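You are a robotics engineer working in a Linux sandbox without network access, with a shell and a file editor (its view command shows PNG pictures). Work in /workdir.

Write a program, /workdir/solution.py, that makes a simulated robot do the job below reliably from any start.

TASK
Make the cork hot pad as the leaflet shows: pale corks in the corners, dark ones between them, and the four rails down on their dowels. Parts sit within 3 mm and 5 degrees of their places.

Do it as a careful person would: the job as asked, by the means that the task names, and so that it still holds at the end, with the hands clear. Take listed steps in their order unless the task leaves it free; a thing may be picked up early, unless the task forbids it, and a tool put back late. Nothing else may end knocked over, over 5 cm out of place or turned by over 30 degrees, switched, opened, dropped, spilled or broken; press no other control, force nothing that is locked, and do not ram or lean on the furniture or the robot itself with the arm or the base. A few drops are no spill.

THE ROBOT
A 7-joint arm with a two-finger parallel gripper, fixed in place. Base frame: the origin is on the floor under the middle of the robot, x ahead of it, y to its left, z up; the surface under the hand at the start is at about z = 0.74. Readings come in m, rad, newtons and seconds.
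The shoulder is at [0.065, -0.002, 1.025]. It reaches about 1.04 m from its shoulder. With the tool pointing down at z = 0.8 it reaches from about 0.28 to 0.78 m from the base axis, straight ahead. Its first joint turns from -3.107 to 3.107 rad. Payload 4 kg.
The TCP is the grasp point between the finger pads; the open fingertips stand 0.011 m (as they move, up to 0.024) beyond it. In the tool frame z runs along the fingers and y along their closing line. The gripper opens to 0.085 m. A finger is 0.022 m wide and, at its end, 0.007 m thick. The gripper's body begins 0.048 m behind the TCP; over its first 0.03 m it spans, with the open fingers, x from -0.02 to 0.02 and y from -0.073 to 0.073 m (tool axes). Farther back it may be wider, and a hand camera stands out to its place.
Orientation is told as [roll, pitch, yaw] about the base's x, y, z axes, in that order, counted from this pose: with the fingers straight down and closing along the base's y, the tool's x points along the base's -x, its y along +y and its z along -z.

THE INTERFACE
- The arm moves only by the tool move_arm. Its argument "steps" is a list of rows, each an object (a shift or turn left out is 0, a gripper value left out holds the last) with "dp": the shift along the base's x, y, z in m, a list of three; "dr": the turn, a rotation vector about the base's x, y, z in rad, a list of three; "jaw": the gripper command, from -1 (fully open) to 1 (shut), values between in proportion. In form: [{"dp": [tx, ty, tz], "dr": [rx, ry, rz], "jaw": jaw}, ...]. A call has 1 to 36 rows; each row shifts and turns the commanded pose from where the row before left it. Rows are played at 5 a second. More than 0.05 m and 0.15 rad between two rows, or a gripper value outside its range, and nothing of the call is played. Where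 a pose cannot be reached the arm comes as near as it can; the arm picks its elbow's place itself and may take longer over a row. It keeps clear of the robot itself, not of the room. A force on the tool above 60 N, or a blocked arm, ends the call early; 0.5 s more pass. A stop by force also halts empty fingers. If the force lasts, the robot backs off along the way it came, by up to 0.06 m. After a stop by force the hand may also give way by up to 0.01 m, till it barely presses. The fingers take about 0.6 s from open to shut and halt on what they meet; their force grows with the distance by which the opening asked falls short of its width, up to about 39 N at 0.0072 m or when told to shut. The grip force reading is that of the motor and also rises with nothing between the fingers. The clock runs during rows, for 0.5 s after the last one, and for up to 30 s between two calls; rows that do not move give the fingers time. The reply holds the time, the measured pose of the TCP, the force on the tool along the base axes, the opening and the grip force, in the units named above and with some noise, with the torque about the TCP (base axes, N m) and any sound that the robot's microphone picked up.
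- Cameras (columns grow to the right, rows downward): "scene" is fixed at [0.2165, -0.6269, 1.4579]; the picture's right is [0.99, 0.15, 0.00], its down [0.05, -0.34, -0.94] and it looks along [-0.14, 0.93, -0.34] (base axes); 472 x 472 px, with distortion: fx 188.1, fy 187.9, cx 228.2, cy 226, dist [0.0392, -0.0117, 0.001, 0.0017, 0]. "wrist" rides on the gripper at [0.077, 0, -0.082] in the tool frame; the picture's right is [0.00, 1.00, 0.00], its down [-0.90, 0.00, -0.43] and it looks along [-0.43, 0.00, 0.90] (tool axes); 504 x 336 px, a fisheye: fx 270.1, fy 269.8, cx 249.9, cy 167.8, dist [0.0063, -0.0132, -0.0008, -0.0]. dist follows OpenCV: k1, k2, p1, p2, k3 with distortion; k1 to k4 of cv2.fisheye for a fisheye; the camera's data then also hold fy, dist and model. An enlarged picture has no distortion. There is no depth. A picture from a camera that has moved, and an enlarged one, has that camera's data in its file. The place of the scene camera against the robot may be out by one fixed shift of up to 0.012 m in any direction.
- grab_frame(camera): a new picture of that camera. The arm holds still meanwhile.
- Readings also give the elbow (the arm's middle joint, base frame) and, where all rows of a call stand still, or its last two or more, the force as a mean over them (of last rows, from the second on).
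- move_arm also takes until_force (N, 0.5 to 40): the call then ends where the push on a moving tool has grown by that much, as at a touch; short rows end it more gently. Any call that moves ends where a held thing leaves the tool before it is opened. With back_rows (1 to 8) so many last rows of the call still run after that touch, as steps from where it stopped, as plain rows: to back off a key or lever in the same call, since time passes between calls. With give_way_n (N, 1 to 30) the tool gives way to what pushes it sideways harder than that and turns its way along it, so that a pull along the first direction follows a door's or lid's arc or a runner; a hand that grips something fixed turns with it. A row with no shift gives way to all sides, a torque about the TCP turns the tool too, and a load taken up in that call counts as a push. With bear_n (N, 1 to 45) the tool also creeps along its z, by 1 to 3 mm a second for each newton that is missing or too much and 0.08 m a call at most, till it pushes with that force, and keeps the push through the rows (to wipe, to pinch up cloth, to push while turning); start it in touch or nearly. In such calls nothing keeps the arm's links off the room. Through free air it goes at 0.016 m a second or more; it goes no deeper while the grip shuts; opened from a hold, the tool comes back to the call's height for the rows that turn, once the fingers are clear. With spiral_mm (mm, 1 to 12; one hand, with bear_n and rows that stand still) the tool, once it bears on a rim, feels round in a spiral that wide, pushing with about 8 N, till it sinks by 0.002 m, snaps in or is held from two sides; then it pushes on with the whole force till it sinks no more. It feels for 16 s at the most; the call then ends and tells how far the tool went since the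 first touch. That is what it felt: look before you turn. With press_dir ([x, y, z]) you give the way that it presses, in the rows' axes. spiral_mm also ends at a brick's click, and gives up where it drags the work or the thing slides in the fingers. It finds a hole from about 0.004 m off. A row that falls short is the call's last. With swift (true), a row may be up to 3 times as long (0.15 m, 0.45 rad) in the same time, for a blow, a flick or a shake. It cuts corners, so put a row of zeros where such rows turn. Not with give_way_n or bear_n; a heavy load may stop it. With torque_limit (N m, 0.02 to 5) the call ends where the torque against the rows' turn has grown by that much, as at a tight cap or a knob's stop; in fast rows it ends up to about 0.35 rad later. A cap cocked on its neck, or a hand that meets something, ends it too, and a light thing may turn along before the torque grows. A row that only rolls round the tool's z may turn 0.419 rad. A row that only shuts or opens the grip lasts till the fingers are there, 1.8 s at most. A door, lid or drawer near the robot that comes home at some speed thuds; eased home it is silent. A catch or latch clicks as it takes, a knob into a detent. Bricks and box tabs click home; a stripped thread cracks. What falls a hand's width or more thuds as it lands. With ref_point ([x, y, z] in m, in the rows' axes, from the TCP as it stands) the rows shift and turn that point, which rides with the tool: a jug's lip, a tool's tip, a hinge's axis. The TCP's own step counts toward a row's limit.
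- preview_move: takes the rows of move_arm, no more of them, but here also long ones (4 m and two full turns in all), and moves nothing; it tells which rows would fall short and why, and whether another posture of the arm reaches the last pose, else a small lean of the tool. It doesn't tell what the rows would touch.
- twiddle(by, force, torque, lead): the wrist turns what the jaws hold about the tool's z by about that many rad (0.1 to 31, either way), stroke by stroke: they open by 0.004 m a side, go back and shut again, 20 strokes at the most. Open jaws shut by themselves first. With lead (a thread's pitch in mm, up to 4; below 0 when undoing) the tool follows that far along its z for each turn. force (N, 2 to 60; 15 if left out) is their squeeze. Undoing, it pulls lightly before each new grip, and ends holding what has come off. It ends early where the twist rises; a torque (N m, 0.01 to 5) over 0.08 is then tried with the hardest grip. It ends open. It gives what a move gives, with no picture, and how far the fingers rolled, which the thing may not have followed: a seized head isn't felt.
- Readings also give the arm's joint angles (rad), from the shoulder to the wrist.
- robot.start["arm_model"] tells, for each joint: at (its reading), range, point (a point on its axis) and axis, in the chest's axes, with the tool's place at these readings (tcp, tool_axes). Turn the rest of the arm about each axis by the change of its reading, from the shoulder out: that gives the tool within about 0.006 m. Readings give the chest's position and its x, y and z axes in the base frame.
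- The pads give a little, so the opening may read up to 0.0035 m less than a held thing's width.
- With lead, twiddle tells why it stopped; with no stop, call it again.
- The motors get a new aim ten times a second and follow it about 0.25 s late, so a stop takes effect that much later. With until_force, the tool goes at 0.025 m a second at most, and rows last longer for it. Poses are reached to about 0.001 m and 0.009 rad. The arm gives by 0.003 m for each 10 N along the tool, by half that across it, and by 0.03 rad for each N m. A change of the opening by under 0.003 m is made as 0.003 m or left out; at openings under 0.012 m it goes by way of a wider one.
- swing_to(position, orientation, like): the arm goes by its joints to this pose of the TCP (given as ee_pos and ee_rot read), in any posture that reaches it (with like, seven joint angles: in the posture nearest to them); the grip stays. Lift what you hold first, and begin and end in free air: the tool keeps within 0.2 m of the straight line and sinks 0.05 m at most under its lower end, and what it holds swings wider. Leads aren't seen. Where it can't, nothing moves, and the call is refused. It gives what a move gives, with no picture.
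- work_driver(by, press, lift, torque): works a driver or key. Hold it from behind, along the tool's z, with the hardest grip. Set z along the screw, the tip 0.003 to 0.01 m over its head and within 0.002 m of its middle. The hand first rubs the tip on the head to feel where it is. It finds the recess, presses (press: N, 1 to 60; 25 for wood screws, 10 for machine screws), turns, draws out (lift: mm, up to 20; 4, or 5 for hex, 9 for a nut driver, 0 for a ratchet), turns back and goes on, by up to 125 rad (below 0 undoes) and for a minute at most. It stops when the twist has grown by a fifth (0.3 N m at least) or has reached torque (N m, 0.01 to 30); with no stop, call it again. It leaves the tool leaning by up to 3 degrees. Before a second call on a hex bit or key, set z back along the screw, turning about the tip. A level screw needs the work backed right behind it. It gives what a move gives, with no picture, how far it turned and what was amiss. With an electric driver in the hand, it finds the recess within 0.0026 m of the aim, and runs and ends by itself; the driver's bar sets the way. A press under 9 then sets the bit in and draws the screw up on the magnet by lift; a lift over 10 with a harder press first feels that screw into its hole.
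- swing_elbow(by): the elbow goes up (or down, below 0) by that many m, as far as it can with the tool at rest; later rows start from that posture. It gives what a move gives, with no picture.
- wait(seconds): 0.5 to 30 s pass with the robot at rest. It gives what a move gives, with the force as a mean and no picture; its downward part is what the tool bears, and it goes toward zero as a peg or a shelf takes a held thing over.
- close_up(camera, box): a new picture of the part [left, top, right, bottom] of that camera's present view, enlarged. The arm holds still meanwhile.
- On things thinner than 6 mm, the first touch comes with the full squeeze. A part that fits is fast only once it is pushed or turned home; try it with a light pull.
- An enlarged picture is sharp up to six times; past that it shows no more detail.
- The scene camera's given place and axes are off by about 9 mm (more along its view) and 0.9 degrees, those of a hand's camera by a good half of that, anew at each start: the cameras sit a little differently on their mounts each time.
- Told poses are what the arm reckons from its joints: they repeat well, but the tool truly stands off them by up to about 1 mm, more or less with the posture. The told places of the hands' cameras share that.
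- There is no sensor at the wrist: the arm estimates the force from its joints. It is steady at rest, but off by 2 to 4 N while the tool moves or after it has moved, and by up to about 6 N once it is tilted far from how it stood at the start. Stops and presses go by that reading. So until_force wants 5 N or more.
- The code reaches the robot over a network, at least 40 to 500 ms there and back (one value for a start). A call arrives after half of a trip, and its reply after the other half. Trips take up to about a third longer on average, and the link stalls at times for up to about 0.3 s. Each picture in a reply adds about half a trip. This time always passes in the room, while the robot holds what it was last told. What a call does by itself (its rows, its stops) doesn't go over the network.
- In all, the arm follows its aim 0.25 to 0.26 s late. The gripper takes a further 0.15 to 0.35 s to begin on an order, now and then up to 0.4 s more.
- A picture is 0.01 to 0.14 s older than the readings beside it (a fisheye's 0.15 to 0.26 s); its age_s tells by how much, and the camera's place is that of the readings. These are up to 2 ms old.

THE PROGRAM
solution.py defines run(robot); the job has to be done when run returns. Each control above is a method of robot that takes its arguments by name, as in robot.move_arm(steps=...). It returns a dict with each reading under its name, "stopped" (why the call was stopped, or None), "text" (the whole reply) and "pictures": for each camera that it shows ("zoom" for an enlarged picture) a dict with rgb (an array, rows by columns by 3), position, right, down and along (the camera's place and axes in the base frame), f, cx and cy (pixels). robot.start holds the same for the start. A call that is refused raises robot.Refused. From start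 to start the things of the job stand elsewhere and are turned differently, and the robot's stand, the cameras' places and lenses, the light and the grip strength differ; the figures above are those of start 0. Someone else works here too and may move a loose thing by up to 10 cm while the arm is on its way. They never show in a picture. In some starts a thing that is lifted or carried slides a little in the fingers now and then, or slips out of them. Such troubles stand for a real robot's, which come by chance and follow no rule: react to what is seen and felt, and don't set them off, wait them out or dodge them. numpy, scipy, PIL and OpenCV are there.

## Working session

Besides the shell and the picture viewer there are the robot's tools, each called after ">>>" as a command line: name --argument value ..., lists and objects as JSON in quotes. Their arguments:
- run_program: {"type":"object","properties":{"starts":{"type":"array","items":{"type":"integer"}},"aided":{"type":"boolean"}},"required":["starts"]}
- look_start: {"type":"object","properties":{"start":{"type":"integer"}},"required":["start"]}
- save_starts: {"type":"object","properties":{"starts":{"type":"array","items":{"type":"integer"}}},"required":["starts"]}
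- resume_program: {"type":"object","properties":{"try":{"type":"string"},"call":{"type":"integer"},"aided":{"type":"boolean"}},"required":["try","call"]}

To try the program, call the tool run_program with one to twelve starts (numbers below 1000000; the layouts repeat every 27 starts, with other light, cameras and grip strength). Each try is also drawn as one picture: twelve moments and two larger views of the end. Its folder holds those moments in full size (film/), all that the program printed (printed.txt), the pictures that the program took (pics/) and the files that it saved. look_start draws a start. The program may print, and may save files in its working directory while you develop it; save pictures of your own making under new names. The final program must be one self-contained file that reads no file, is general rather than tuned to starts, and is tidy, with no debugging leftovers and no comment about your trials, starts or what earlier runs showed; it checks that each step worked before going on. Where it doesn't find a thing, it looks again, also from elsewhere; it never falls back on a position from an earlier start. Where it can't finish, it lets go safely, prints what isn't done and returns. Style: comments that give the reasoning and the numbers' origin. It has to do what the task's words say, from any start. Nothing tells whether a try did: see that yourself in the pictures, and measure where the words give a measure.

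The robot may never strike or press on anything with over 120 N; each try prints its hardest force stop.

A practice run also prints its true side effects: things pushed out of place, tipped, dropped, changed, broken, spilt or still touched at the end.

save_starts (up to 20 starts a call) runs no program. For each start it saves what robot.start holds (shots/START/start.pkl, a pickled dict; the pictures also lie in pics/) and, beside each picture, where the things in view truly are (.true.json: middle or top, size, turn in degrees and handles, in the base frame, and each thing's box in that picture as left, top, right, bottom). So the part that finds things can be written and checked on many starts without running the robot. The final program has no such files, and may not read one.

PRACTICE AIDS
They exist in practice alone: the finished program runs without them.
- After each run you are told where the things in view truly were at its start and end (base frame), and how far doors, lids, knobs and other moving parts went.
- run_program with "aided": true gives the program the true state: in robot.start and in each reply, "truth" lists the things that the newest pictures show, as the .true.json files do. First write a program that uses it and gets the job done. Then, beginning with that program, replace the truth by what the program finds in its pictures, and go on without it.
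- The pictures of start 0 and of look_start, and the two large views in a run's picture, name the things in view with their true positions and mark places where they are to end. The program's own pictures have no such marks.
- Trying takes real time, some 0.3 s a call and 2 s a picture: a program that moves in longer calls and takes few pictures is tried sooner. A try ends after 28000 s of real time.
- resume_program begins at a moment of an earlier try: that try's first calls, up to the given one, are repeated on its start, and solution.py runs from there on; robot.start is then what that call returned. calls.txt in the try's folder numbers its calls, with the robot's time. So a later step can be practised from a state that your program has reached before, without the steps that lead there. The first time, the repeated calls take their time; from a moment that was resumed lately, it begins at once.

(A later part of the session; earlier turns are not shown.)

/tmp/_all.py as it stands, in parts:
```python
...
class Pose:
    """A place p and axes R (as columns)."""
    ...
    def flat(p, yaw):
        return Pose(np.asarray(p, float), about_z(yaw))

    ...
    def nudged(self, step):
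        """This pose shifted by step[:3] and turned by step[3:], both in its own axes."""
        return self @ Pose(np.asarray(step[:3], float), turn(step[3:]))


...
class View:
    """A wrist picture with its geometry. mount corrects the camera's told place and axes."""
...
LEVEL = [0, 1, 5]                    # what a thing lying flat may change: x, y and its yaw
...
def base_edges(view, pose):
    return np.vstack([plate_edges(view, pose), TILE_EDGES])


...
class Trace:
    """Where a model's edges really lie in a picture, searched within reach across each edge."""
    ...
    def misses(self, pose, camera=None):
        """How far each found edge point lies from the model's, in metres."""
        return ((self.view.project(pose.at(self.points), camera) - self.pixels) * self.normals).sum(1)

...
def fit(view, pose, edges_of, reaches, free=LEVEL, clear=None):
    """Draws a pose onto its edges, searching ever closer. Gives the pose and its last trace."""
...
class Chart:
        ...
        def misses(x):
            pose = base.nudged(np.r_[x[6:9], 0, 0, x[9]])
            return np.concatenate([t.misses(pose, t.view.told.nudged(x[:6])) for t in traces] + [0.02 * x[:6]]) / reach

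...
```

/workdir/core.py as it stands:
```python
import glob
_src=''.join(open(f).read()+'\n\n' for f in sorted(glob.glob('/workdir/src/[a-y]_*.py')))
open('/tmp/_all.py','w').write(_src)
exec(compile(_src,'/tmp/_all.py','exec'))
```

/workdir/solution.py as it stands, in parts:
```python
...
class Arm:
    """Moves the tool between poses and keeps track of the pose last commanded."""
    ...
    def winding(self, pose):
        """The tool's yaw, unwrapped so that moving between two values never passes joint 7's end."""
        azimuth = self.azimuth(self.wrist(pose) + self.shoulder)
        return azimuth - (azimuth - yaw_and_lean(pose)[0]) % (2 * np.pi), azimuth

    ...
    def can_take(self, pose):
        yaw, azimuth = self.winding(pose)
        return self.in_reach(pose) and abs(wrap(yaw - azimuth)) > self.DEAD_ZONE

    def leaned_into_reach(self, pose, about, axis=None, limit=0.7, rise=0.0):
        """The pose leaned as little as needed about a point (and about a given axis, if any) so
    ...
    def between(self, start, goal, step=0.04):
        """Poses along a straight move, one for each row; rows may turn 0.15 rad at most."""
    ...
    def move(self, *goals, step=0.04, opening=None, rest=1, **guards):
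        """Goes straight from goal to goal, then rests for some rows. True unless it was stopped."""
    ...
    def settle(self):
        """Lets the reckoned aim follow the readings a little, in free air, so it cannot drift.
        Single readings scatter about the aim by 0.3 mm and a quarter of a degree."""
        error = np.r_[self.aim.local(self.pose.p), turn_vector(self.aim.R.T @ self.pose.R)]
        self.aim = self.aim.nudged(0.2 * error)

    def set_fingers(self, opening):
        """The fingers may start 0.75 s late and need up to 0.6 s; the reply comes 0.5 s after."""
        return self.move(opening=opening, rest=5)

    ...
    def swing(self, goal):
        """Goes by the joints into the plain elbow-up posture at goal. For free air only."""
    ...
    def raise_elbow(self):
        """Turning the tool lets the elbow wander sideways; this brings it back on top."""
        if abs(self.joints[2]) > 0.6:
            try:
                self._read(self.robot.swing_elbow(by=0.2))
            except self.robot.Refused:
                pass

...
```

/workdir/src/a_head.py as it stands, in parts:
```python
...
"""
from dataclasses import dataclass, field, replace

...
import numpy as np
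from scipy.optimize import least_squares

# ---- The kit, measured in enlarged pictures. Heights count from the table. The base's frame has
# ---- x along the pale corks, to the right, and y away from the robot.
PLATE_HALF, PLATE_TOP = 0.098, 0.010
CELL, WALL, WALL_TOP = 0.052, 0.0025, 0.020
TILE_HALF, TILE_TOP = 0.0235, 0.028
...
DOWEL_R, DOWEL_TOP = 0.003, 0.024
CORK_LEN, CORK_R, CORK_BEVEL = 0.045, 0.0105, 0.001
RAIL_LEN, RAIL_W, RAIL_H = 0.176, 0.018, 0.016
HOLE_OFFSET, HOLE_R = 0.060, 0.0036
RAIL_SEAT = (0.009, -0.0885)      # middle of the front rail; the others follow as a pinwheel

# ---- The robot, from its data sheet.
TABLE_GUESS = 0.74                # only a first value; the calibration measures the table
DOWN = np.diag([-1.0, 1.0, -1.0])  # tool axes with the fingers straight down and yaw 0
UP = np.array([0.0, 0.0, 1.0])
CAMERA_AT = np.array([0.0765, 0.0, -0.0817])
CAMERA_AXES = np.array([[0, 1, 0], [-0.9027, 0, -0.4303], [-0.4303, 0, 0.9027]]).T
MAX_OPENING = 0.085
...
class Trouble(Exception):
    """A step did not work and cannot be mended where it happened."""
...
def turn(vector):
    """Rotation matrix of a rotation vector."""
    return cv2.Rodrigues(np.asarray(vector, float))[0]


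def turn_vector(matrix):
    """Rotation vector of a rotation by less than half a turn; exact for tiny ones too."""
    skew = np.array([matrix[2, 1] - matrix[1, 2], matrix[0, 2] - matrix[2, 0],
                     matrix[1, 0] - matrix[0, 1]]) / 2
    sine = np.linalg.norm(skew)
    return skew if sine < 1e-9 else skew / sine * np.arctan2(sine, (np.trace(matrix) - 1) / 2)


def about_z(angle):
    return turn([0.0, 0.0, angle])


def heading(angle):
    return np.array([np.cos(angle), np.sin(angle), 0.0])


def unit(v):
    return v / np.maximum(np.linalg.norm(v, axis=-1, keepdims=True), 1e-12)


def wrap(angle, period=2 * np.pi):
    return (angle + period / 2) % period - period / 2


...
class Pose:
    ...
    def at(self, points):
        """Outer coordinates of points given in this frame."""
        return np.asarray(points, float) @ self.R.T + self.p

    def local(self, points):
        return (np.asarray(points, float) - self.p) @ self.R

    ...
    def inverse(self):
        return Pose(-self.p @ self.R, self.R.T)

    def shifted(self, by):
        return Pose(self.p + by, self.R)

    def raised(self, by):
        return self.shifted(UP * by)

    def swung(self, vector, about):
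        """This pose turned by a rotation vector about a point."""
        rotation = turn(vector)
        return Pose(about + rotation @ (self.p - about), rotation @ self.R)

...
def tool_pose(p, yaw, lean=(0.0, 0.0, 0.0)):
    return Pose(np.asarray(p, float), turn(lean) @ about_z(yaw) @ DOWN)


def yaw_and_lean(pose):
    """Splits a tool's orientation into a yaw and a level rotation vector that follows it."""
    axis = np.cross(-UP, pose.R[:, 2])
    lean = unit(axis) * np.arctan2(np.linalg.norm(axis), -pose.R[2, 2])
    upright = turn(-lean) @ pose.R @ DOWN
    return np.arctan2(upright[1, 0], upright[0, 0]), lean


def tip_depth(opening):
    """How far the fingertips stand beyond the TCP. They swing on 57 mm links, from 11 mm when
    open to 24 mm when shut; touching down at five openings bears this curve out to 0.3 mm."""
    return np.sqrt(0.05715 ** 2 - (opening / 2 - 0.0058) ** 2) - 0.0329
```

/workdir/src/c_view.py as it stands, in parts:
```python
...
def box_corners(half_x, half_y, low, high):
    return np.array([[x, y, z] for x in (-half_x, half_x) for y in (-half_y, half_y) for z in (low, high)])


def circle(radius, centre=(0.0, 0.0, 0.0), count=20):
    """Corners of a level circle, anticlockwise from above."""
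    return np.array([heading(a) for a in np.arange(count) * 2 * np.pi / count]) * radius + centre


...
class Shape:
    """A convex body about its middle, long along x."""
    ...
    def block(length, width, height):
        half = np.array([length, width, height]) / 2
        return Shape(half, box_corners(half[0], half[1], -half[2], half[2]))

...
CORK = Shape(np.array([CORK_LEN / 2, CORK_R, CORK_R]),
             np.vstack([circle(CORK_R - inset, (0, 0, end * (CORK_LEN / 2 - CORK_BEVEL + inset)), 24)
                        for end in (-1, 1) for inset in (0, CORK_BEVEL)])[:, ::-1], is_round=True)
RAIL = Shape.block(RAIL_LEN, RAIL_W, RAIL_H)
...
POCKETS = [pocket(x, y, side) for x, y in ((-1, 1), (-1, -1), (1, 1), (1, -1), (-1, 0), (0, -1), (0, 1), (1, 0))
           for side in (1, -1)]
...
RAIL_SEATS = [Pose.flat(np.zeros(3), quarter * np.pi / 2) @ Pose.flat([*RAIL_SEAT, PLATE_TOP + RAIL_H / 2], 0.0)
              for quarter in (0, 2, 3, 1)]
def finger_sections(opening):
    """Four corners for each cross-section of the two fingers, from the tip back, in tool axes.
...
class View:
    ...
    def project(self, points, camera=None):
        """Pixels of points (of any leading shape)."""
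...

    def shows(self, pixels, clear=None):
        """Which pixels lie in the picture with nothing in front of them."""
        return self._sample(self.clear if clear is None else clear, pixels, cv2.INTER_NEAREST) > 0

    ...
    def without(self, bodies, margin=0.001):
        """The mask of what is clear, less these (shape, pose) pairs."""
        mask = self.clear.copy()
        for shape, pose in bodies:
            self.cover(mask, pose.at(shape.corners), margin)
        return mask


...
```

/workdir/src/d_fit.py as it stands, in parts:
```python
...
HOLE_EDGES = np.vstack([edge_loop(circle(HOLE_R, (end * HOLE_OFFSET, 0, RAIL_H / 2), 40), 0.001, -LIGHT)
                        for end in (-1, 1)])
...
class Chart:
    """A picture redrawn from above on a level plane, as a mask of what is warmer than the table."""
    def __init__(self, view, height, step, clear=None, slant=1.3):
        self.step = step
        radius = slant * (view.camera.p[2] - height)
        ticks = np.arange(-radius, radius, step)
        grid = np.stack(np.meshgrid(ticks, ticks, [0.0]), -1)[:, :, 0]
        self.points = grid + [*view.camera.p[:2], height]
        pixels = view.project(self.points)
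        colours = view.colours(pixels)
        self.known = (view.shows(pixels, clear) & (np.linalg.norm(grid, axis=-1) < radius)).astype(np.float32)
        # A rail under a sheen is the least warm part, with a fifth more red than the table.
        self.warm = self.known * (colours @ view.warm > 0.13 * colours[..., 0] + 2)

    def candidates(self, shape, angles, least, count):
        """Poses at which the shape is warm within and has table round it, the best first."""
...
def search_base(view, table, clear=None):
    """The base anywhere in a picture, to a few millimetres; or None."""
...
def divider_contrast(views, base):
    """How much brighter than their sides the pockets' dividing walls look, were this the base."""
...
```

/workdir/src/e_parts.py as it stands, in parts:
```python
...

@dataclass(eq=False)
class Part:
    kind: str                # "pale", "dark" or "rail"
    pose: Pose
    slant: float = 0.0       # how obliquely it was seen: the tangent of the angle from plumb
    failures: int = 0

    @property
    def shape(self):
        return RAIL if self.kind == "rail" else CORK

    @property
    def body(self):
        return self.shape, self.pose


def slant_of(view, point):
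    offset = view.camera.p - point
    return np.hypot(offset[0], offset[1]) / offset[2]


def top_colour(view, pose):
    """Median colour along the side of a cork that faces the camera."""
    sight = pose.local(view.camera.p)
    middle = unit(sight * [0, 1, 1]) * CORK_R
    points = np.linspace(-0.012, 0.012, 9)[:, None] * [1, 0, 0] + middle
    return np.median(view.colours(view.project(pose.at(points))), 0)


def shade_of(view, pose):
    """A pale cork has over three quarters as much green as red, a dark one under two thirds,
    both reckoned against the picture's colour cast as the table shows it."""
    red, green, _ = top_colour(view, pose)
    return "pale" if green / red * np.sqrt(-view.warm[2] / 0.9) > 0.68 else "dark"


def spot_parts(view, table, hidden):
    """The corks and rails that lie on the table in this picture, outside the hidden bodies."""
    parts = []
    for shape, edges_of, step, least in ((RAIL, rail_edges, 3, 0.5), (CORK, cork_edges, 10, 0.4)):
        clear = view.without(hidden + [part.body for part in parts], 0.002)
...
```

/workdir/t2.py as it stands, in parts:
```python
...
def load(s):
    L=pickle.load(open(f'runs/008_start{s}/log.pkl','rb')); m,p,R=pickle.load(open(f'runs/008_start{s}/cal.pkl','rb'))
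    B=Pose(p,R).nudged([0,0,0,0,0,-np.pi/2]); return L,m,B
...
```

```bash
cd /workdir; cat runs/009_start*/printed.txt; cat > t6.py <<'E'
import builtins
builtins.DEBUG=lambda *a: None
from t2 import *
def bundle(pics,B,free):
    W=[View(p,np.zeros(6),.085) for p in pics]; f0=[V.focal.copy() for V in W]; c0=[V.centre.copy() for V in W]
    x=np.zeros(13)
    def setx(x):
        for V,f,c in zip(W,f0,c0): V.camera=V.told.nudged(x[:6]); V.focal=f*(1+x[10]*free[0]); V.centre=c+f*x[11:13]*free[1]
        return B.nudged(np.r_[x[6:9],0,0,x[9]])
    P=[fit(V,B,plate_edges,(.02,.012,.006,.003),LEVEL+[2])[0] for V in W]
    for reach in (.003,.003,.002,.001,.001):
        T=[Trace(V,b,base_edges(V,b),reach) for V,b in zip(W,P)]
        def mis(x):
            b=setx(x); return np.concatenate([t.misses(b) for t in T]+[.02*x[:6],.001*x[10:]])/reach
        x=least_squares(mis,x,loss='soft_l1',f_scale=.2,x_scale=.001).x; b=setx(x); P=[b]*len(W)
    return x,b,T
for s in (52,43,30):
    L=pickle.load(open(f'runs/009_start{s}/log.pkl','rb')); q=L['truth'][0]; B=Pose.flat([*q['centre'][:2],.74],np.radians(q['yaw']))
    for kind in ('zoom','fish'):
        for free in ((0,0),(1,0),(1,1)):
            x,b,T=bundle(L[kind],B,free)
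            print(s,kind,free,(x*1e3).round(1),[round(float(np.median(abs(t.misses(b))))*1e3,2) for t in T])
    for idx in ([0,1,4,5,8,10],[0,2,4,6,7,10],[0,3,4,5,9,10]):
        x,b,T=bundle([L['zoom'][i] for i in idx],B,(1,0)); print('   sub',(x*1e3).round(1))
E
python3 t6.py
```

```text
52 zoom (0, 0) [-0.7 -1.3 -9.2  4.7 -4.8  4.4 -1.8  0.4 -0.1  6.9  0.   0.   0. ] [0.13, 0.22, 0.25, 0.19, 0.17, 0.43, 0.28, 0.37, 0.27, 0.15, 0.29]
52 zoom (1, 0) [-0.7 -1.3 -8.6  4.7 -4.6  4.6 -1.8  0.4  0.2  6.9 -4.9  0.   0. ] [0.19, 0.19, 0.27, 0.16, 0.2, 0.43, 0.2, 0.35, 0.27, 0.16, 0.31]
52 zoom (1, 1) [-0.8 -1.2 -7.9 10.3 -5.6  4.4 -1.8  0.4  0.5  6.9 -8.8 -1.7 -6.2] [0.3, 0.19, 0.2, 0.15, 0.16, 0.38, 0.15, 0.31, 0.28, 0.18, 0.22]
52 fish (0, 0) [-0.7 -1.3 -9.3  3.8 -3.4  3.6 -1.8  0.3 -0.   7.6  0.   0.   0. ] [0.14, 0.3, 0.26, 0.18, 0.15, 0.17, 0.22, 0.32, 0.22, 0.16, 0.32]
52 fish (1, 0) [-0.7 -1.3 -7.8  3.8 -3.4  3.6 -1.8  0.3  0.1  7.6 -6.7  0.   0. ] [0.18, 0.26, 0.27, 0.2, 0.13, 0.13, 0.2, 0.27, 0.21, 0.15, 0.3]
52 fish (1, 1) [-0.7 -1.3 -7.8  4.2 -3.2  3.7 -1.8  0.3  0.1  7.6 -6.6  0.2 -0.4] [0.17, 0.26, 0.26, 0.19, 0.13, 0.13, 0.21, 0.29, 0.22, 0.15, 0.29]
   sub [-0.7 -1.2 -8.7  5.1 -4.2  2.5 -1.9  0.5 -0.   9.1 -2.8  0.   0. ]
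   sub [-1.  -1.4 -8.8  4.  -3.9  7.2 -1.9  0.3  0.5  4.8 -5.1  0.   0. ]
   sub [-0.7 -1.2 -9.3  4.8 -4.5  4.5 -1.9  0.5  0.3  6.9 -2.5  0.   0. ]
43 zoom (0, 0) [-3.4 -1.   5.3  4.6 -9.7 -0.8 -0.3  0.1  0.6  0.   0.   0.   0. ] [0.14, 0.35, 0.24, 0.32, 0.12, 0.18, 0.3, 0.13, 0.22, 0.32, 0.16]
43 zoom (1, 0) [-3.4 -0.9  5.7  4.8 -9.8 -0.8 -0.3  0.1  0.9  0.1 -3.5  0.   0. ] [0.18, 0.36, 0.26, 0.33, 0.12, 0.16, 0.23, 0.13, 0.24, 0.31, 0.3]
43 zoom (1, 1) [ -3.5  -0.9   5.9   6.7 -11.1  -0.9  -0.3   0.1   0.9  -0.3  -4.8  -2.2  -2.3] [0.21, 0.3, 0.29, 0.34, 0.12, 0.16, 0.23, 0.13, 0.2, 0.27, 0.25]
43 fish (0, 0) [ -3.1  -1.6   6.2   3.  -10.2  -0.9  -0.4   0.2  -0.2  -0.4   0.    0.    0. ] [0.14, 0.24, 0.2, 0.24, 0.19, 0.11, 0.24, 0.23, 0.17, 0.14, 0.29]
43 fish (1, 0) [ -3.1  -1.6   7.3   2.9 -10.3  -0.8  -0.4   0.2  -0.1  -0.5  -5.3   0.    0. ] [0.17, 0.27, 0.23, 0.27, 0.16, 0.09, 0.26, 0.2, 0.15, 0.15, 0.29]
43 fish (1, 1) [-3.  -1.6  7.3  4.6 -6.9 -0.6 -0.4  0.2 -0.1 -0.5 -5.2  3.4 -1.8] [0.16, 0.27, 0.22, 0.24, 0.16, 0.1, 0.26, 0.2, 0.14, 0.14, 0.27]
   sub [-3.5 -0.9  5.2  4.4 -9.5 -1.6 -0.3  0.3  1.3  1.  -3.6  0.   0. ]
   sub [ -3.2  -0.6   5.1   5.  -10.2  -0.6  -0.2   0.    1.8  -0.2  -4.5   0.    0. ]
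   sub [-3.7 -0.6  5.8  5.6 -8.8 -0.7 -0.4 -0.   0.9  0.7 -4.5  0.   0. ]
30 zoom (0, 0) [ 0.9  2.8  7.5 -0.7  4.5  1.1  0.6 -1.5  0.4 -4.7  0.   0.   0. ] [0.19, 0.15, 0.14, 0.18, 0.37, 0.34, 0.2, 0.27, 0.27, 0.18, 0.32]
30 zoom (1, 0) [ 0.9  2.8  8.  -0.8  4.7  0.9  0.6 -1.5  0.6 -4.4 -3.4  0.   0. ] [0.16, 0.14, 0.1, 0.17, 0.37, 0.42, 0.24, 0.23, 0.23, 0.19, 0.31]
30 zoom (1, 1) [ 0.8  2.7  8.6  3.1  4.   1.   0.6 -1.5  0.7 -4.6 -6.1 -1.2 -4.9] [0.17, 0.17, 0.1, 0.18, 0.31, 0.36, 0.25, 0.22, 0.28, 0.2, 0.27]
30 fish (0, 0) [ 0.9  2.6  7.7 -2.4  5.5  0.8  0.6 -1.5  0.2 -4.9  0.   0.   0. ] [0.2, 0.14, 0.1, 0.15, 0.34, 0.27, 0.25, 0.3, 0.22, 0.15, 0.28]
30 fish (1, 0) [ 0.8  2.5  9.2 -2.8  5.7  0.9  0.6 -1.5  0.4 -4.9 -7.2  0.   0. ] [0.2, 0.12, 0.08, 0.16, 0.3, 0.2, 0.26, 0.25, 0.2, 0.22, 0.26]
30 fish (1, 1) [ 0.8  2.5  9.3 -3.9  8.6  1.   0.6 -1.5  0.4 -4.7 -7.2  2.8  1.1] [0.21, 0.12, 0.08, 0.17, 0.3, 0.19, 0.25, 0.27, 0.19, 0.22, 0.25]
   sub [ 0.9  3.2  7.4 -0.7  4.7  1.7  0.7 -1.5  1.3 -5.  -4.4  0.   0. ]
   sub [ 0.5  3.4  7.2 -0.2  6.3 -0.6  0.8 -1.6  1.6 -2.6 -4.3  0.   0. ]
   sub [ 0.9  2.8  7.6 -0.8  4.5  2.3  0.5 -1.5  0.7 -5.4 -2.6  0.   0. ]
```

```bash
cd /workdir
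python3 - <<'E'
s=open('src/e_parts.py').read()
a=s.index('@dataclass(eq=False)'); 
s=s[:a]+'''@dataclass(eq=False)
class Part:
    kind: str                # "pale", "dark" or "rail"
    pose: Pose
    failures: int = 0

    @property
    def shape(self):
        return RAIL if self.kind == "rail" else CORK

    @property
    def body(self):
        return self.shape, self.pose

    def spine(self):
        """Points along its middle line."""
        return self.pose.at(np.linspace(-0.8, 0.8, 17)[:, None] * [self.shape.half[0], 0, 0])

    def overlaps(self, other):
        return (self.shape.distance(self.pose.local(other.spine())) < 0.002).mean() > 0.2


def facing_colour(view, pose):
    """Median colour along the side of a cork that faces the camera."""
    middle = unit(pose.local(view.camera.p) * [0, 1, 1]) * CORK_R
    points = np.linspace(-0.012, 0.012, 9)[:, None] * [1, 0, 0] + middle
    return np.median(view.colours(view.project(pose.at(points))), 0)


def shade_of(view, pose):
    """Green over red is about 0.6 on a dark cork and 0.8 on a pale one, once the colour cast is
    taken out (the table's red over blue is 0.9 in neutral light). Greyer things are no corks."""
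    red, green, _ = facing_colour(view, pose)
    ratio = green / (red + 1e-6) * np.sqrt(-view.warm[2] / 0.9)
    return "dark" if ratio < 0.68 else "pale" if ratio < 0.9 else None


def spot_parts(view, table, hidden):
    """The corks and rails that lie on the table in this picture, outside the hidden bodies."""
    parts = []
    for shape, edges_of, step, least in ((RAIL, rail_edges, 4, 0.5), (CORK, cork_edges, 12, 0.4)):
        clear = view.without(hidden + [part.body for part in parts], 0.002)
        chart = Chart(view, table + shape.half[2], 0.002, clear, slant=1.1)
        for guess in chart.candidates(shape, np.radians(np.arange(0, 180, step)), least, 24):
            pose, trace = fit(view, guess, edges_of, (0.006, 0.004, 0.0025), clear=clear)
            part = Part("rail" if shape is RAIL else shade_of(view, pose), pose)
            # A rail's long sides fit anywhere along it, so one of its holes has to be there too.
            fits = trace.support(pose, 0.0013) > 0.7 and trace.visible > 0.75 * trace.total
            if shape is RAIL:
                fits = fits and Trace(view, pose, HOLE_EDGES, 0.002, clear).support(pose, 0.001) > 0.4
            if fits and part.kind and not any(other.overlaps(part) for other in parts):
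                parts.append(part)
    return parts


def table_borders(views, base):
    """Where the bare table is seen to end, to the left, right, back and front of the base.
    Each border is a pose on the table whose x axis points back onto it; None if out of sight."""
    borders = {}
    for name, quarter, lines in (("right", 0, (-0.18, 0.1)), ("back", 1, (-0.1, 0.1)),
                                 ("left", 2, (-0.1, 0.18)), ("front", 3, (-0.25, 0.25))):
        frame = base @ Pose.flat(np.zeros(3), quarter * np.pi / 2)
        out, across = np.arange(0.1, 0.75, 0.003), np.arange(*lines, 0.003)
        grid = frame.at(np.stack(np.meshgrid(out, across, [0.0]), -1)[:, :, 0])
        known = bare = np.zeros(grid.shape[:2], bool)
        for view in views:
            pixels = view.project(grid)
            colours, shown = view.colours(pixels), view.shows(pixels)
            known, bare = known | shown, bare | (shown & ~view.is_warm(colours) & (colours[..., 2] > 50))
        bare = cv2.morphologyEx(bare.astype(np.uint8), cv2.MORPH_OPEN, np.ones((5, 5))) > 0
        last = len(out) - 1 - bare[:, ::-1].argmax(1)
        ends = bare.any(1) & ((known & (out > out[last][:, None])).sum(1) > 35)
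        borders[name] = None
        if ends.mean() > 0.5:
            slope, offset = siegelslopes(out[last][ends], across[ends])
            borders[name] = frame @ Pose.flat([offset, 0, 0], np.pi - np.arctan(slope))
    return borders
'''
open('src/e_parts.py','w').write(s)
s=open('src/d_fit.py').read()
s=s.replace('''        # A rail under a sheen is the least warm part, with a fifth more red than the table.
        self.warm = self.known * (colours @ view.warm > 0.13 * colours[..., 0] + 2)
''','''        self.warm = self.known * view.is_warm(view.colours(pixels))
''').replace('''        colours = view.colours(pixels)
        self.known''','''        self.known''')
open('src/d_fit.py','w').write(s)
s=open('src/c_view.py').read()
s=s.replace('''    def shows(self''','''    def is_warm(self, colours):
        """A rail under a sheen is the least warm part, with a fifth more red than the table."""
        return colours @ self.warm > 0.13 * colours[..., 0] + 2

    def shows(self''')
open('src/c_view.py','w').write(s)
s=open('src/a_head.py').read()
s=s.replace("from scipy.optimize import least_squares\n","from scipy.optimize import least_squares\nfrom scipy.stats import siegelslopes\n").replace("dataclass, field, replace","dataclass")
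s=s.replace("RAIL_SEAT = (0.009, -0.0885)      # middle of the front rail; the others follow as a pinwheel\n","RAIL_SEAT = (0.009, -0.0885)      # middle of the front rail; the others follow as a pinwheel\nLEAFLET_SLOPE = np.radians(27)    # it stands behind the base and leans back by about 30 degrees\n")
open('src/a_head.py','w').write(s)
E
cat > src/f_bench.py <<'E'
# ----------------------------------------------------------------------------------- the bench

def hand_points(opening):
    """Points on the fingers, close enough together to meet a dowel, and on the hand's bulk."""
    t = np.linspace(0, 1, 7)[:, None, None]
    fingers = []
    for sections in finger_sections(opening):
        levels = np.vstack([sections[:3], sections[2] + t[1:] * (sections[3] - sections[2])])
        for left, right in ((levels[:, 0], levels[:, 2]), (levels[:, 1], levels[:, 3])):
            fingers.append((left + t * (right - left)).reshape(-1, 3))
        fingers.append(sections[4:].reshape(-1, 3))
    camera = box_corners(0.022, 0.025, -0.024, 0.024) + CAMERA_AT
    wrist = [circle(0.05, (0, 0, z), 12) for z in (-0.06, -0.31)]
    wrist_camera = box_corners(0.02, 0.047, -0.19, -0.155) + [0.06, 0, 0]
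    return np.vstack(fingers + wrist + [camera, wrist_camera])


# The base as blocks: the plate, the walled field, the tile and the eight dowels.
BASE_BLOCKS = [(Shape.block(2 * half, 2 * half, top), Pose.flat([x, y, top / 2], 0.0)) for half, top, (x, y, _) in
               [(PLATE_HALF, PLATE_TOP, (0, 0, 0)), (1.5 * CELL + WALL / 2, WALL_TOP, (0, 0, 0)),
                (TILE_HALF, TILE_TOP, (0, 0, 0))]
               + [(DOWEL_R, DOWEL_TOP, seat.at([end * HOLE_OFFSET, 0, 0])) for seat in RAIL_SEATS for end in (-1, 1)]]


class Bench:
    """What is known of the table: the base, what is seated in it, the loose parts and the room."""

    def __init__(self, robot, arm):
        self.robot, self.arm = robot, arm
        self.mount = np.zeros(6)
        self.base = None
        self.seated = []         # parts, posed in the base's frame
        self.loose = []
        self.fences = []         # planes that the hand must not cross, as (point, normal)
        self.borders = []

    @property
    def table(self):
        return TABLE_GUESS if self.base is None else self.base.p[2]

    def look(self):
        return View(self.robot.grab_frame(camera="wrist")["pictures"]["wrist"], self.mount, self.arm.opening)

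    # ---- room to move

    def assembly(self):
        return [(shape, self.base @ pose) for shape, pose in BASE_BLOCKS + [part.body for part in self.seated]]

    def gap(self, points, but=None):
        """The least distance from points to anything that stands on the table, but one part."""
        bodies = self.assembly() + [part.body for part in self.loose if part is not but]
        middle = points[points[:, 2].argmin()]
        return min([shape.distance(pose.local(points)).min() for shape, pose in bodies
                    if np.linalg.norm(pose.p - middle) < shape.half[0] + 0.15], default=1.0)

    def room(self, points):
        """The least distance from points to the leaflet and to walls."""
        return min([((points - point) @ normal).min() for point, normal in self.fences], default=1.0)

    def travel(self, goal, opening=None, load=np.empty((0, 3)), step=0.04):
        """Takes the tool to a pose through the free air above the parts. load is the corners of
        what it holds. Where turning on the way would bring the hand too near the leaflet or a
        wall, it turns nearer to the open table in front of the base."""
        arm, start = self.arm, self.arm.aim
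        points = np.vstack([hand_points(max(opening or 0, arm.opening)), load])
        needed = min(0.012, self.room(start.at(points)) - 0.001, self.room(goal.at(points)) - 0.001)
        routes = [[goal]]
        if self.fences:
            hub = self.base.at([0, -0.14, max(start.p[2], goal.p[2]) - self.table])
            for share in (0.25, 0.5, 1.0):
                for end in (start, goal):
                    via = end.p + share * (hub - end.p)
                    routes.append([Pose(via, start.R), Pose(via, goal.R), goal])
        for route in routes:
            poses = [pose for a, b in zip([start] + route, route) for pose in arm.between(a, b)]
            if all(self.room(pose.at(points)) >= needed for pose in poses):
                break
        arrived = arm.move(*route, opening=opening, step=step, rest=2)
        if arrived:
            arm.raise_elbow()
            arm.settle()
        return arrived

    def view_from(self, target, yaw, pitch, distance, across=0.0, down=-0.12):
        """A picture in which target lies at this distance and bearing from the camera."""
        rotation = about_z(yaw) @ turn([0, pitch, 0]) @ DOWN
        sight = rotation @ CAMERA_AXES @ unit(np.array([across, down, 1.0]))
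        pose = Pose(target - distance * sight - rotation @ CAMERA_AT, rotation)
        pose = self.arm.leaned_into_reach(pose, target)
        if pose is None or not self.arm.can_take(pose) or self.room(pose.at(hand_points(MAX_OPENING))) < 0.01:
            return None
        return self.look() if self.travel(pose, MAX_OPENING) else None

    # ---- the base

    def find_base(self):
        """Looks for the base from high up, turning the hand where it is until it comes in sight,
        and takes it for the base only if its pockets are seen from nearer by."""
        arm = self.arm
        perch = np.r_[arm.aim.p[:2], self.table + 0.27]
        azimuth = arm.azimuth(perch)
        for turned in (None, -1.6, -2.6, -0.6, -3.6, -4.6):
            if turned is not None:
                arm.swing(tool_pose(perch, azimuth + turned))
            hint = search_base(self.look(), self.table)
            if hint is None or np.linalg.norm((hint.p - arm.shoulder)[:2]) > 0.9:
                continue
            bearing = arm.azimuth(hint.p)
            near = tool_pose(np.r_[hint.p[:2] - 0.1 * heading(bearing)[:2], perch[2]], bearing - np.pi / 2)
            arm.swing(arm.leaned_into_reach(near, hint.p))
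            arm.move(opening=MAX_OPENING, rest=3)
            view = self.look()
            base = search_base(view, self.table)
            if base is not None:
                turns = [base @ Pose.flat(np.zeros(3), quarter * np.pi / 2) for quarter in range(4)]
                turns = [pose for pose in turns if pose.R[:, 1] @ heading(bearing) > 0]
                base = max(turns, key=lambda pose: divider_contrast([view], pose))
                if divider_contrast([view], base) > 0.1:
                    return Pose(np.r_[base.p[:2], self.table], base.R)
        raise Trouble("the base was not found")

    def calibrate(self):
        """Finds the base, the table's height and the camera's mount. Three yaws show where the
        camera sits round the tool's axis, pitches and distances show heights, and shifts across
        the picture its roll. If the views disagree, the base was moved meanwhile."""
        stations = ((1, 0, 0.16, 0.4), (1, 0, 0.16, -0.4), (0, 0.3, 0.28, 0), (0, 0, 0.17, 0.35), (0, -0.3, 0.2, -0.2),
                    (2, 0, 0.16, 0.35), (2, 0.3, 0.16, -0.3), (2, -0.3, 0.28, 0))
        for _ in range(3):
            base = self.find_base()
            views = [self.view_from(base.p + UP * TILE_TOP, base.yaw - quarters * np.pi / 2, pitch, distance, across)
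                     for quarters, pitch, distance, across in stations]
            views = [view for view in views if view is not None]
            if len(views) >= 5:
                mount, base, support = calibrate(views, base)
                if support > 0.7:
                    self.mount, self.base = mount, base
                    return views
        raise Trouble("the camera could not be calibrated on the base")

    def track_base(self, view, held=()):
        """Brings the base up to date from a picture. True if it is confirmed, False if it is not
        where it was, None if too little of it is in view to tell."""
        clear = view.without(list(held) + [(RAIL, self.base @ part.pose) for part in self.seated if part.kind == "rail"])
        pose, trace = fit(view, self.base, base_edges, (0.004, 0.002, 0.001), clear=clear)
        on_tile = (np.abs(trace.points[:, 2] - TILE_TOP) < 1e-6) & (np.abs(trace.misses(pose)) < 0.0006)
        if trace.visible < 50:
            return None
        if trace.support(pose, 0.0008) < 0.55:
            return False
        if on_tile.sum() < 40:
            return None
        self.base = pose
        return True

    def refind_base(self):
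        """Looks for a base that has been moved. It keeps its height, and its sides their names."""
        for quarters, pitch in ((1, 0.2), (0, 0.3), (2, 0.3)):
            view = self.view_from(self.base.p, self.base.yaw - quarters * np.pi / 2, pitch, 0.33)
            found = view and search_base(view, self.table)
            if found:
                yaw = self.base.yaw + wrap(found.yaw - self.base.yaw, np.pi / 2)
                self.base = Pose.flat([*found.p[:2], self.table], yaw)
                if self.track_base(view):
                    return
        raise Trouble("the base was moved and not found again")

    # ---- the loose parts

    def note_parts(self, view):
        """Takes in the parts that a picture shows, and forgets those where it shows bare table."""
        hidden = self.assembly()
        seen = spot_parts(view, self.table, hidden)
        for part in list(self.loose):
            pixels = view.project(part.spine())
            again = [new for new in seen if new.overlaps(part) or part.overlaps(new)]
            if again and again[0].kind == part.kind:
                part.pose = again[0].pose
                seen.remove(again[0])
            elif again or (view.shows(pixels) & ~view.is_warm(view.colours(pixels))).mean() > 0.3:
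                self.loose.remove(part)
        self.loose += seen

    def survey(self, reach=0.1, views=()):
        """Looks over the table on both sides of the base, along a line reach in front of it.
        The last view is pitched, so that the hand stays well short of what may stand to the left."""
        views = list(views)
        for x, pitch in ((0.46, 0.15), (0.26, 0.0), (0.08, 0.0), (-0.08, 0.0), (-0.14, 0.3)):
            target = self.base.at([x - 0.3 * np.tan(0.33 + pitch), -reach, 0])
            view = self.view_from(target, self.base.yaw - np.pi, -pitch, 0.3 / np.cos(0.33 + pitch))
            if view is not None:
                views.append(view)
                self.note_parts(view)
        if not self.borders:
            for name, border in table_borders(views, self.base).items():
                if border is not None:
                    self.borders.append(border)
                    slope = LEAFLET_SLOPE if name == "back" else 0.0
                    if name != "front":
                        self.fences.append((border.p, border.at([np.cos(slope), 0, np.sin(slope)]) - border.p))
E
cat > src/g_plan.py <<'E'
# -------------------------------------------------------------------------------------- planning

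TRAVEL = 0.06                # fingertips over the table: a held part then clears the seated corks by 15 mm
SQUEEZE = 0.009              # asked of the fingers beyond a part's width; 7.2 mm give the full force
REVERSED = Pose.flat(np.zeros(3), np.pi)


@dataclass(frozen=True)
class Grip:
    """A way to hold a part from above."""
    width: float
    cover: float             # how far the fingertips reach down past its top
    yaw: float               # the tool's, against the part's
    lean: float              # the most that the tool may lean about its closing line


# The pockets leave no room beside a cork, so it is held by its ends, just short of its axis. A
# rail is held by its top third, since the fingers have to stop above the seated corks. The other
# two grips only serve to move a part to where it can be taken so.
BY_ENDS = Grip(CORK_LEN, 0.0095, np.pi / 2, 0.6)
BY_TOP = Grip(RAIL_W, 0.0055, 0.0, 0.0)
BY_FLANKS = Grip(2 * CORK_R, 0.015, 0.0, 0.5)
BY_SIDES = Grip(RAIL_W, 0.009, 0.0, 0.5)


@dataclass(frozen=True)
class Reach:
    """A pose of the tool at a part, and how wide the fingers stand there when they do not hold."""
    tool: Pose
    opening: float
    grip: Grip
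    lean: float
    cost: float


def hover_over(bench, tool, width):
    tip = tool.at([0, 0, tip_depth(width)])
    return tool.raised(max(bench.table + TRAVEL - tip[2], 0.01))


def leaned_to_suit(bench, tool, about, axis, limit, opening):
    """The tool leaned toward the robot, about a line, until the arm reaches it and the pose above
    it with room for the hand. Gives the pose and its lean, or None."""
    arm, points = bench.arm, hand_points(opening)
    axis = axis * np.copysign(1.0, axis @ np.cross(heading(arm.azimuth(about)), UP))
    for lean in np.arange(0, limit + 1e-6, 0.01):
        pose = tool.swung(axis * lean, about)
        if arm.can_take(pose) and arm.can_take(hover_over(bench, pose, opening)) and bench.room(pose.at(points)) > 0.008:
            return pose, lean
    return None


def turn_needed(arm, pose):
    return abs(arm.winding(pose)[0] - arm.winding(arm.aim)[0])


def plan_pick(bench, part, grip, pose=None):
    """The best way to bring the open fingers round a part (were it at pose), or None."""
    pose = pose or part.pose
    depth = tip_depth(grip.width) - grip.cover + part.shape.half[2]
    options = []
    for flip in (0, np.pi):
        for along in (0.0, -0.035, 0.035) if grip is BY_SIDES else (0.0,):
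            middle = pose.at([along, 0, 0])
            tool = tool_pose(middle + UP * depth, pose.yaw + grip.yaw + flip)
            found = leaned_to_suit(bench, tool, middle, tool.R[:, 1], grip.lean, grip.width + 0.01)
            if found is None:
                continue
            tool, lean = found
            # Wide fingers forgive more; narrower ones fit between close neighbours.
            for play in (0.01, 0.007, 0.0045):
                points = np.vstack([tool.at(hand_points(grip.width + extra)) for extra in (0, play)])
                gap = bench.gap(points, but=part)
                if gap > 0.0015 and points[:, 2].min() > bench.table + 0.0015:
                    cost = lean + 0.04 * turn_needed(bench.arm, tool) + 20 * abs(along) - 40 * (play + min(gap, 0.004))
                    options.append(Reach(tool, grip.width + play, grip, lean, cost))
    return min(options, key=lambda reach: reach.cost, default=None)


def plan_seating(bench, seat, in_hand, grip):
    """Where the tool lets go of a part over its seat: as low as the fingers can go. in_hand is
    the part's pose in the tool. Out of plumb reach, the part is leaned about its underside."""
    target, options = bench.base @ seat, []
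    opening = grip.width + 0.005
    for flip in (target, target @ REVERSED):
        tool = flip @ in_hand.inverse()
        tangent = np.cross(heading(bench.arm.azimuth(target.p)), UP)
        # A cork leans about its own axis at no cost; a rail has to keep both its holes level.
        axis = target.R[:, 0] if abs(target.R[:, 0] @ tangent) > 0.7 else target.R[:, 1]
        about = target.p - UP * (RAIL_H / 2 if grip is BY_TOP else 0.0)
        found = leaned_to_suit(bench, tool, about, axis, 0.3, opening)
        if found is None:
            continue
        tool, lean = found
        points = np.vstack([tool.at(hand_points(width)) for width in (grip.width, opening)])
        for rise in np.arange(0.0005, 0.03, 0.0005):
            if bench.gap(points + UP * rise) > 0.0007:
                cost = 3 * lean + 0.04 * turn_needed(bench.arm, tool) + 20 * rise
                options.append(Reach(tool.raised(rise), opening, grip, lean, cost))
                break
    return min(options, key=lambda reach: reach.cost, default=None)


def plan_shift(bench, part, reach, next_grip):
    """The shortest shift that takes a part, held so, to bare table where next_grip can take it."""
    ticks = np.arange(-0.4, 0.401, 0.015)
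    shifts = sorted((np.array([x, y, 0]) for x in ticks for y in ticks), key=np.linalg.norm)
    fingers = reach.tool.at(hand_points(reach.opening))
    for shift in shifts:
        spine, tool = part.spine() + shift, reach.tool.shifted(shift)
        if (np.linalg.norm((part.pose.p + shift - bench.arm.shoulder)[:2]) < 0.67
                and all(border.local(spine)[:, 0].min() > 0.05 for border in bench.borders)
                and bench.gap(spine, but=part) > 0.038 and bench.gap(fingers + shift, but=part) > 0.005
                and bench.arm.can_take(tool) and bench.room(fingers + shift) > 0.01
                and plan_pick(bench, part, next_grip, part.pose.shifted(shift))):
            return shift
    return None
E
cat > src/h_job.py <<'E'
# --------------------------------------------------------------------------------------- the job

TOUCH = 8.0                  # newtons that end a move down; the force reading is off by up to 4


class Job:
    def __init__(self, robot):
        self.arm = Arm(robot)
        self.bench = Bench(robot, self.arm)

    # ---- taking and letting go

    def holds(self, grip):
        """The pads give by up to 3.5 mm; empty fingers close by the whole squeeze."""
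        return -0.0055 < self.arm.opening - grip.width < 0.003

    def rise(self, opening=None):
        self.arm.move(hover_over(self.bench, self.arm.aim, self.arm.opening), opening=opening, step=0.015, rest=0)

    def take(self, part, grip):
        """Looks at a part from just above, then lifts it. Gives how it was reached, or None."""
        arm, bench = self.arm, self.bench
        reach = plan_pick(bench, part, grip)
        for _ in range(3):
            if reach is None or not bench.travel(hover_over(bench, reach.tool, grip.width), reach.opening):
                return None
            view = bench.look()
            if bench.track_base(view) is False:
                bench.refind_base()
                return None
            bench.note_parts(view)
            reach = plan_pick(bench, part, grip) if part in bench.loose else None
            if reach and np.linalg.norm((reach.tool.p - arm.aim.p)[:2]) < 0.012 and turn_needed(arm, reach.tool) < 0.2:
                break
        else:
            return None
        arm.move(hover_over(bench, reach.tool, grip.width).raised(-0.015), opening=reach.opening, rest=2)
        if arm.move(reach.tool, step=0.005, until_force=TOUCH):
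            arm.set_fingers(grip.width - SQUEEZE)
            DEBUG("gripped", self, part, reach)
            if self.holds(grip):
                self.rise()
                if self.holds(grip):
                    bench.loose.remove(part)
                    return reach
            arm.set_fingers(reach.opening)
        DEBUG("take failed", self, part, reach)
        self.rise()
        return None

    def shift(self, part):
        """Moves a part that cannot be taken as it lies to where it can. True if it was moved."""
        grip, next_grip = (BY_SIDES, BY_TOP) if part.kind == "rail" else (BY_FLANKS, BY_ENDS)
        reach = self.take(part, grip)
        if reach is None:
            return False
        shift = plan_shift(self.bench, part, reach, next_grip)
        down = reach.tool if shift is None else reach.tool.shifted(shift)
        if self.bench.travel(hover_over(self.bench, down, grip.width), step=0.025):
            self.arm.move(down.raised(0.0003), step=0.005, until_force=TOUCH)
            self.bench.loose.append(Part(part.kind, part.pose.shifted(down.p - reach.tool.p), part.failures))
        self.arm.set_fingers(reach.opening)
        self.rise()
        DEBUG("shifted", self, part, reach)
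        return shift is not None

    def fetch(self, kind, target):
        """Gets a part of this kind into the hand. Gives its pose in the tool."""
        bench = self.bench
        grip = BY_TOP if kind == "rail" else BY_ENDS
        for _ in range(12):
            parts = [part for part in bench.loose if part.kind == kind]
            if not parts:
                bench.survey()
                continue
            plans = [(part, plan_pick(bench, part, grip)) for part in parts]
            plans = [(reach.cost + np.linalg.norm(part.pose.p - target) + part.failures, part)
                     for part, reach in plans if reach]
            if plans:
                part = min(plans, key=lambda plan: plan[0])[1]
                reach = self.take(part, grip)
                if reach:
                    upright = Pose.flat(part.pose.p, part.pose.yaw).swung(yaw_and_lean(reach.tool)[1], part.pose.p)
                    return reach.tool.inverse() @ upright
                part.failures += 1
            else:
                part = min(parts, key=lambda part: part.failures)
                if not self.shift(part):
                    part.failures += 1
        raise Trouble(f"no {kind} part could be taken")

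    # ---- seating

    def bring_over(self, seat, in_hand, grip):
        """Carries the held part over its seat and looks at the base from there."""
        bench, shape = self.bench, RAIL if grip is BY_TOP else CORK
        for _ in range(3):
            reach = plan_seating(bench, seat, in_hand, grip)
            if reach is None:
                raise Trouble("a seat is out of reach")
            hover = hover_over(bench, reach.tool, grip.width)
            if not bench.travel(hover, load=in_hand.at(shape.corners), step=0.025) or not self.holds(grip):
                DEBUG("lost", self, None, reach)
                return None
            view = bench.look()
            ok = bench.track_base(view, [(shape, view.tool @ in_hand)])
            DEBUG("hover", self, view, (ok, seat, in_hand))
            if ok:
                return view
        raise Trouble("base not confirmed")

    def seat_cork(self, shade, seat):
        arm, bench = self.arm, self.bench
        in_hand = self.fetch(shade, bench.base.at(seat.p))
        if self.bring_over(seat, in_hand, BY_ENDS) is None:
            return False
        reach = plan_seating(bench, seat, in_hand, BY_ENDS)
        arm.move(reach.tool.raised(0.02), rest=0)
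        arm.move(reach.tool, step=0.005, until_force=TOUCH)
        DEBUG("down", self, seat, reach)
        arm.set_fingers(reach.opening)
        self.rise()
        bench.seated.append(Part(shade, seat))
        arm.move(rest=2)
        DEBUG("after", self, bench.look(), seat)
        return True

    def seat_rail(self, seat):
        arm, bench = self.arm, self.bench
        in_hand = self.fetch("rail", bench.base.at(seat.p))
        view = self.bring_over(seat, in_hand, BY_TOP)
        if view is None:
            return False
        pose, trace = fit(view, view.tool @ in_hand, rail_edges, (0.003, 0.002, 0.001), [0, 1, 2, 4, 5])
        DEBUG("rail in hand", self, view, (in_hand, view.tool.inverse() @ pose, trace.support(pose, 0.0005)))
        reach = plan_seating(bench, seat, in_hand, BY_TOP)
        arm.move(reach.tool.raised(0.012), rest=1)
        DEBUG("rail low", self, bench.look(), seat)
        arm.move(reach.tool, step=0.003, until_force=TOUCH)
        DEBUG("down", self, seat, reach)
        arm.set_fingers(reach.opening)
        self.rise()
        arm.move(rest=2)
        DEBUG("after", self, bench.look(), seat)
        top = reach.tool.shifted((bench.base @ seat).p + UP * RAIL_H / 2 - reach.tool.at([0, 0, tip_depth(0)]))
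        arm.set_fingers(0.0)
        arm.move(top.raised(0.02), rest=0)
        arm.move(top.raised(-0.005), step=0.003, until_force=12)
        DEBUG("pressed", self, seat, top)
        self.rise()
        arm.move(rest=2)
        DEBUG("after", self, bench.look(), seat)
        bench.seated.append(Part("rail", seat))
        return True

    def do(self):
        views = self.bench.calibrate()
        self.bench.survey(views=views)
        DEBUG("surveyed", self, None, None)
        for shade, seat in POCKETS:
            for _ in range(3):
                if self.seat_cork(shade, seat):
                    break
        for seat in RAIL_SEATS:
            for _ in range(3):
                if self.seat_rail(seat):
                    break
        DEBUG("end", self, self.bench.view_from(self.bench.base.p, self.bench.base.yaw - np.pi / 2, 0.2, 0.25), None)


def run(robot):
    Job(robot).do()
E
cat > dbg.py <<'E'


# ---- development hooks
import pickle, traceback
LOG = []; LINES = []; LAST = {}
class Spy:
    def __init__(s, r): s._r = r; s.start = r.start; s.Refused = r.Refused
    def __getattr__(s, n):
        f = getattr(s._r, n)
        def g(**k):
            out = f(**k); LAST['n'] = LAST.get('n', 0) + 1; LAST['t'] = out.get('time_s'); LAST['out'] = out
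            if out.get('pictures'): LAST['pic'] = list(out['pictures'].values())[0]; LOG.append(dict(tag='pic', n=LAST['n'], pic=LAST['pic'], opening=out.get('opening'), truth=out.get('truth')))
            if out.get('stopped'): say('stop', n, str(out['stopped'])[:110])
            if 'hud' in out.get('text', ''): say('sound', out['text'][-200:])
            return out
        return g
def say(*a): LINES.append(f"{LAST.get('n')} t{LAST.get('t')} " + ' '.join(str(x) for x in a))
def mm(v): return np.round(np.asarray(v) * 1e3, 1).tolist()
def DEBUG(tag, job=None, a=None, b=None):
    if job is None: return say(tag, a, b)
    A, B = job.arm, job.bench
    e = dict(tag=tag, n=LAST.get('n'), mount=B.mount, base=(B.base.p, B.base.R), opening=A.opening, seated=[(p.kind, p.pose.p, p.pose.R) for p in B.seated], loose=[(p.kind, p.pose.p, p.pose.R) for p in B.loose])
    if isinstance(a, View): e['pic'] = LAST['pic']
    if tag in ('gripped', 'take failed', 'shifted'):
        say(tag, a.kind, mm(B.base.local(a.pose.p)), 'w', mm(b.grip.width), 'lean', round(b.lean, 2), 'play', mm(b.opening - b.grip.width), 'open', mm(A.opening), 'F', A.force, 'err', mm(A.pose.p - b.tool.p))
    elif tag == 'down': say(tag, mm(a.p), 'tip', mm(A.pose.at([0, 0, tip_depth(A.opening)])[2] - B.table), 'lean', round(b.lean, 2), 'err', mm(A.pose.p - b.tool.p), 'F', A.force, 'open', mm(A.opening))
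    elif tag == 'pressed': say(tag, 'tip', mm(A.pose.at([0, 0, tip_depth(0)])[2] - B.table), 'F', A.force)
    elif tag == 'hover': say(tag, b[0], mm(B.base.p), round(np.degrees(B.base.yaw), 2)); e['seat'] = (b[1].p, b[1].R); e['in_hand'] = (b[2].p, b[2].R)
    elif tag == 'rail in hand': d = b[0].inverse() @ b[1]; say(tag, mm(d.p), np.degrees(turn_vector(d.R)).round(2), round(b[2], 2))
    elif tag == 'surveyed': say(tag, mm(B.mount), mm(B.base.p), sorted(p.kind[0] for p in B.loose), [mm(B.base.local(q.p)[:2]) for q in B.borders])
    elif tag in ('after', 'rail low', 'end'): e['seat'] = b and (b.p, b.R)
    else: say(tag, a, b)
    LOG.append(e)
_run = run
def run(robot):
    try: _run(Spy(robot))
    except Exception: say(traceback.format_exc()); print(LINES[-1][-600:])
    finally:
        pickle.dump(LOG, open('log.pkl', 'wb')); open('log.txt', 'w').write('\n'.join(LINES) + '\n')
E
cat > build.sh <<'E'
#!/bin/bash
cd /workdir
python3 - "$@" <<'P'
import glob,sys
s='\n\n'.join(open(f).read() for f in sorted(glob.glob('src/[a-y]_*.py')))
for f in sys.argv[1:]: s+=open(f).read()
open('solution.py','w').write(s)
P
python3 -c "import solution"
E
chmod +x build.sh; ./build.sh dbg.py
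cat > t3.py <<'E'
from t2 import *
class R: pass
for s in (33,43,52,42):
    L,m,B=load(s); b=Bench(None,None); b.base=B; Vs=[View(p,m,.085) for p in L['survey']]; t=time.time()
    for V in Vs: b.note_parts(V)
    print(s,''.join(sorted(p.kind[0] for p in b.loose)),round(time.time()-t,1),{k:v and (B.local(v.p)[:2],round(np.degrees(wrap(v.yaw-B.yaw)))) for k,v in table_borders(Vs,B).items()})
    print([ (b.track_base(V)) for V in Vs])
E
python3 t3.py
```

```text
33 ddddddddpppppppprrrr 7.3 {'right': None, 'back': (array([0.   , 0.157]), -88), 'left': (array([-0.412, -0.   ]), -2), 'front': (array([-0.   , -0.272]), 88)}
[True, True, True, None, None]
43 ddddddddpppppppprrrr 7.4 {'right': None, 'back': (array([0.   , 0.193]), -80), 'left': (array([-0.421,  0.   ]), -3), 'front': (array([-0.  , -0.25]), 87)}
[False, True, True, None, None]
52 ddddddddpppppppprrrr 7.4 {'right': None, 'back': (array([-0.   ,  0.139]), -90), 'left': (array([-0.451,  0.   ]), 0), 'front': (array([-0.   , -0.273]), 91)}
[True, True, True, None, None]
42 ddddddddpppppppprrrr 6.3 {'right': None, 'back': (array([0.   , 0.163]), -88), 'left': (array([-0.411,  0.   ]), -4), 'front': (array([-0.   , -0.279]), 85)}
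[True, True, True, None, None]
```

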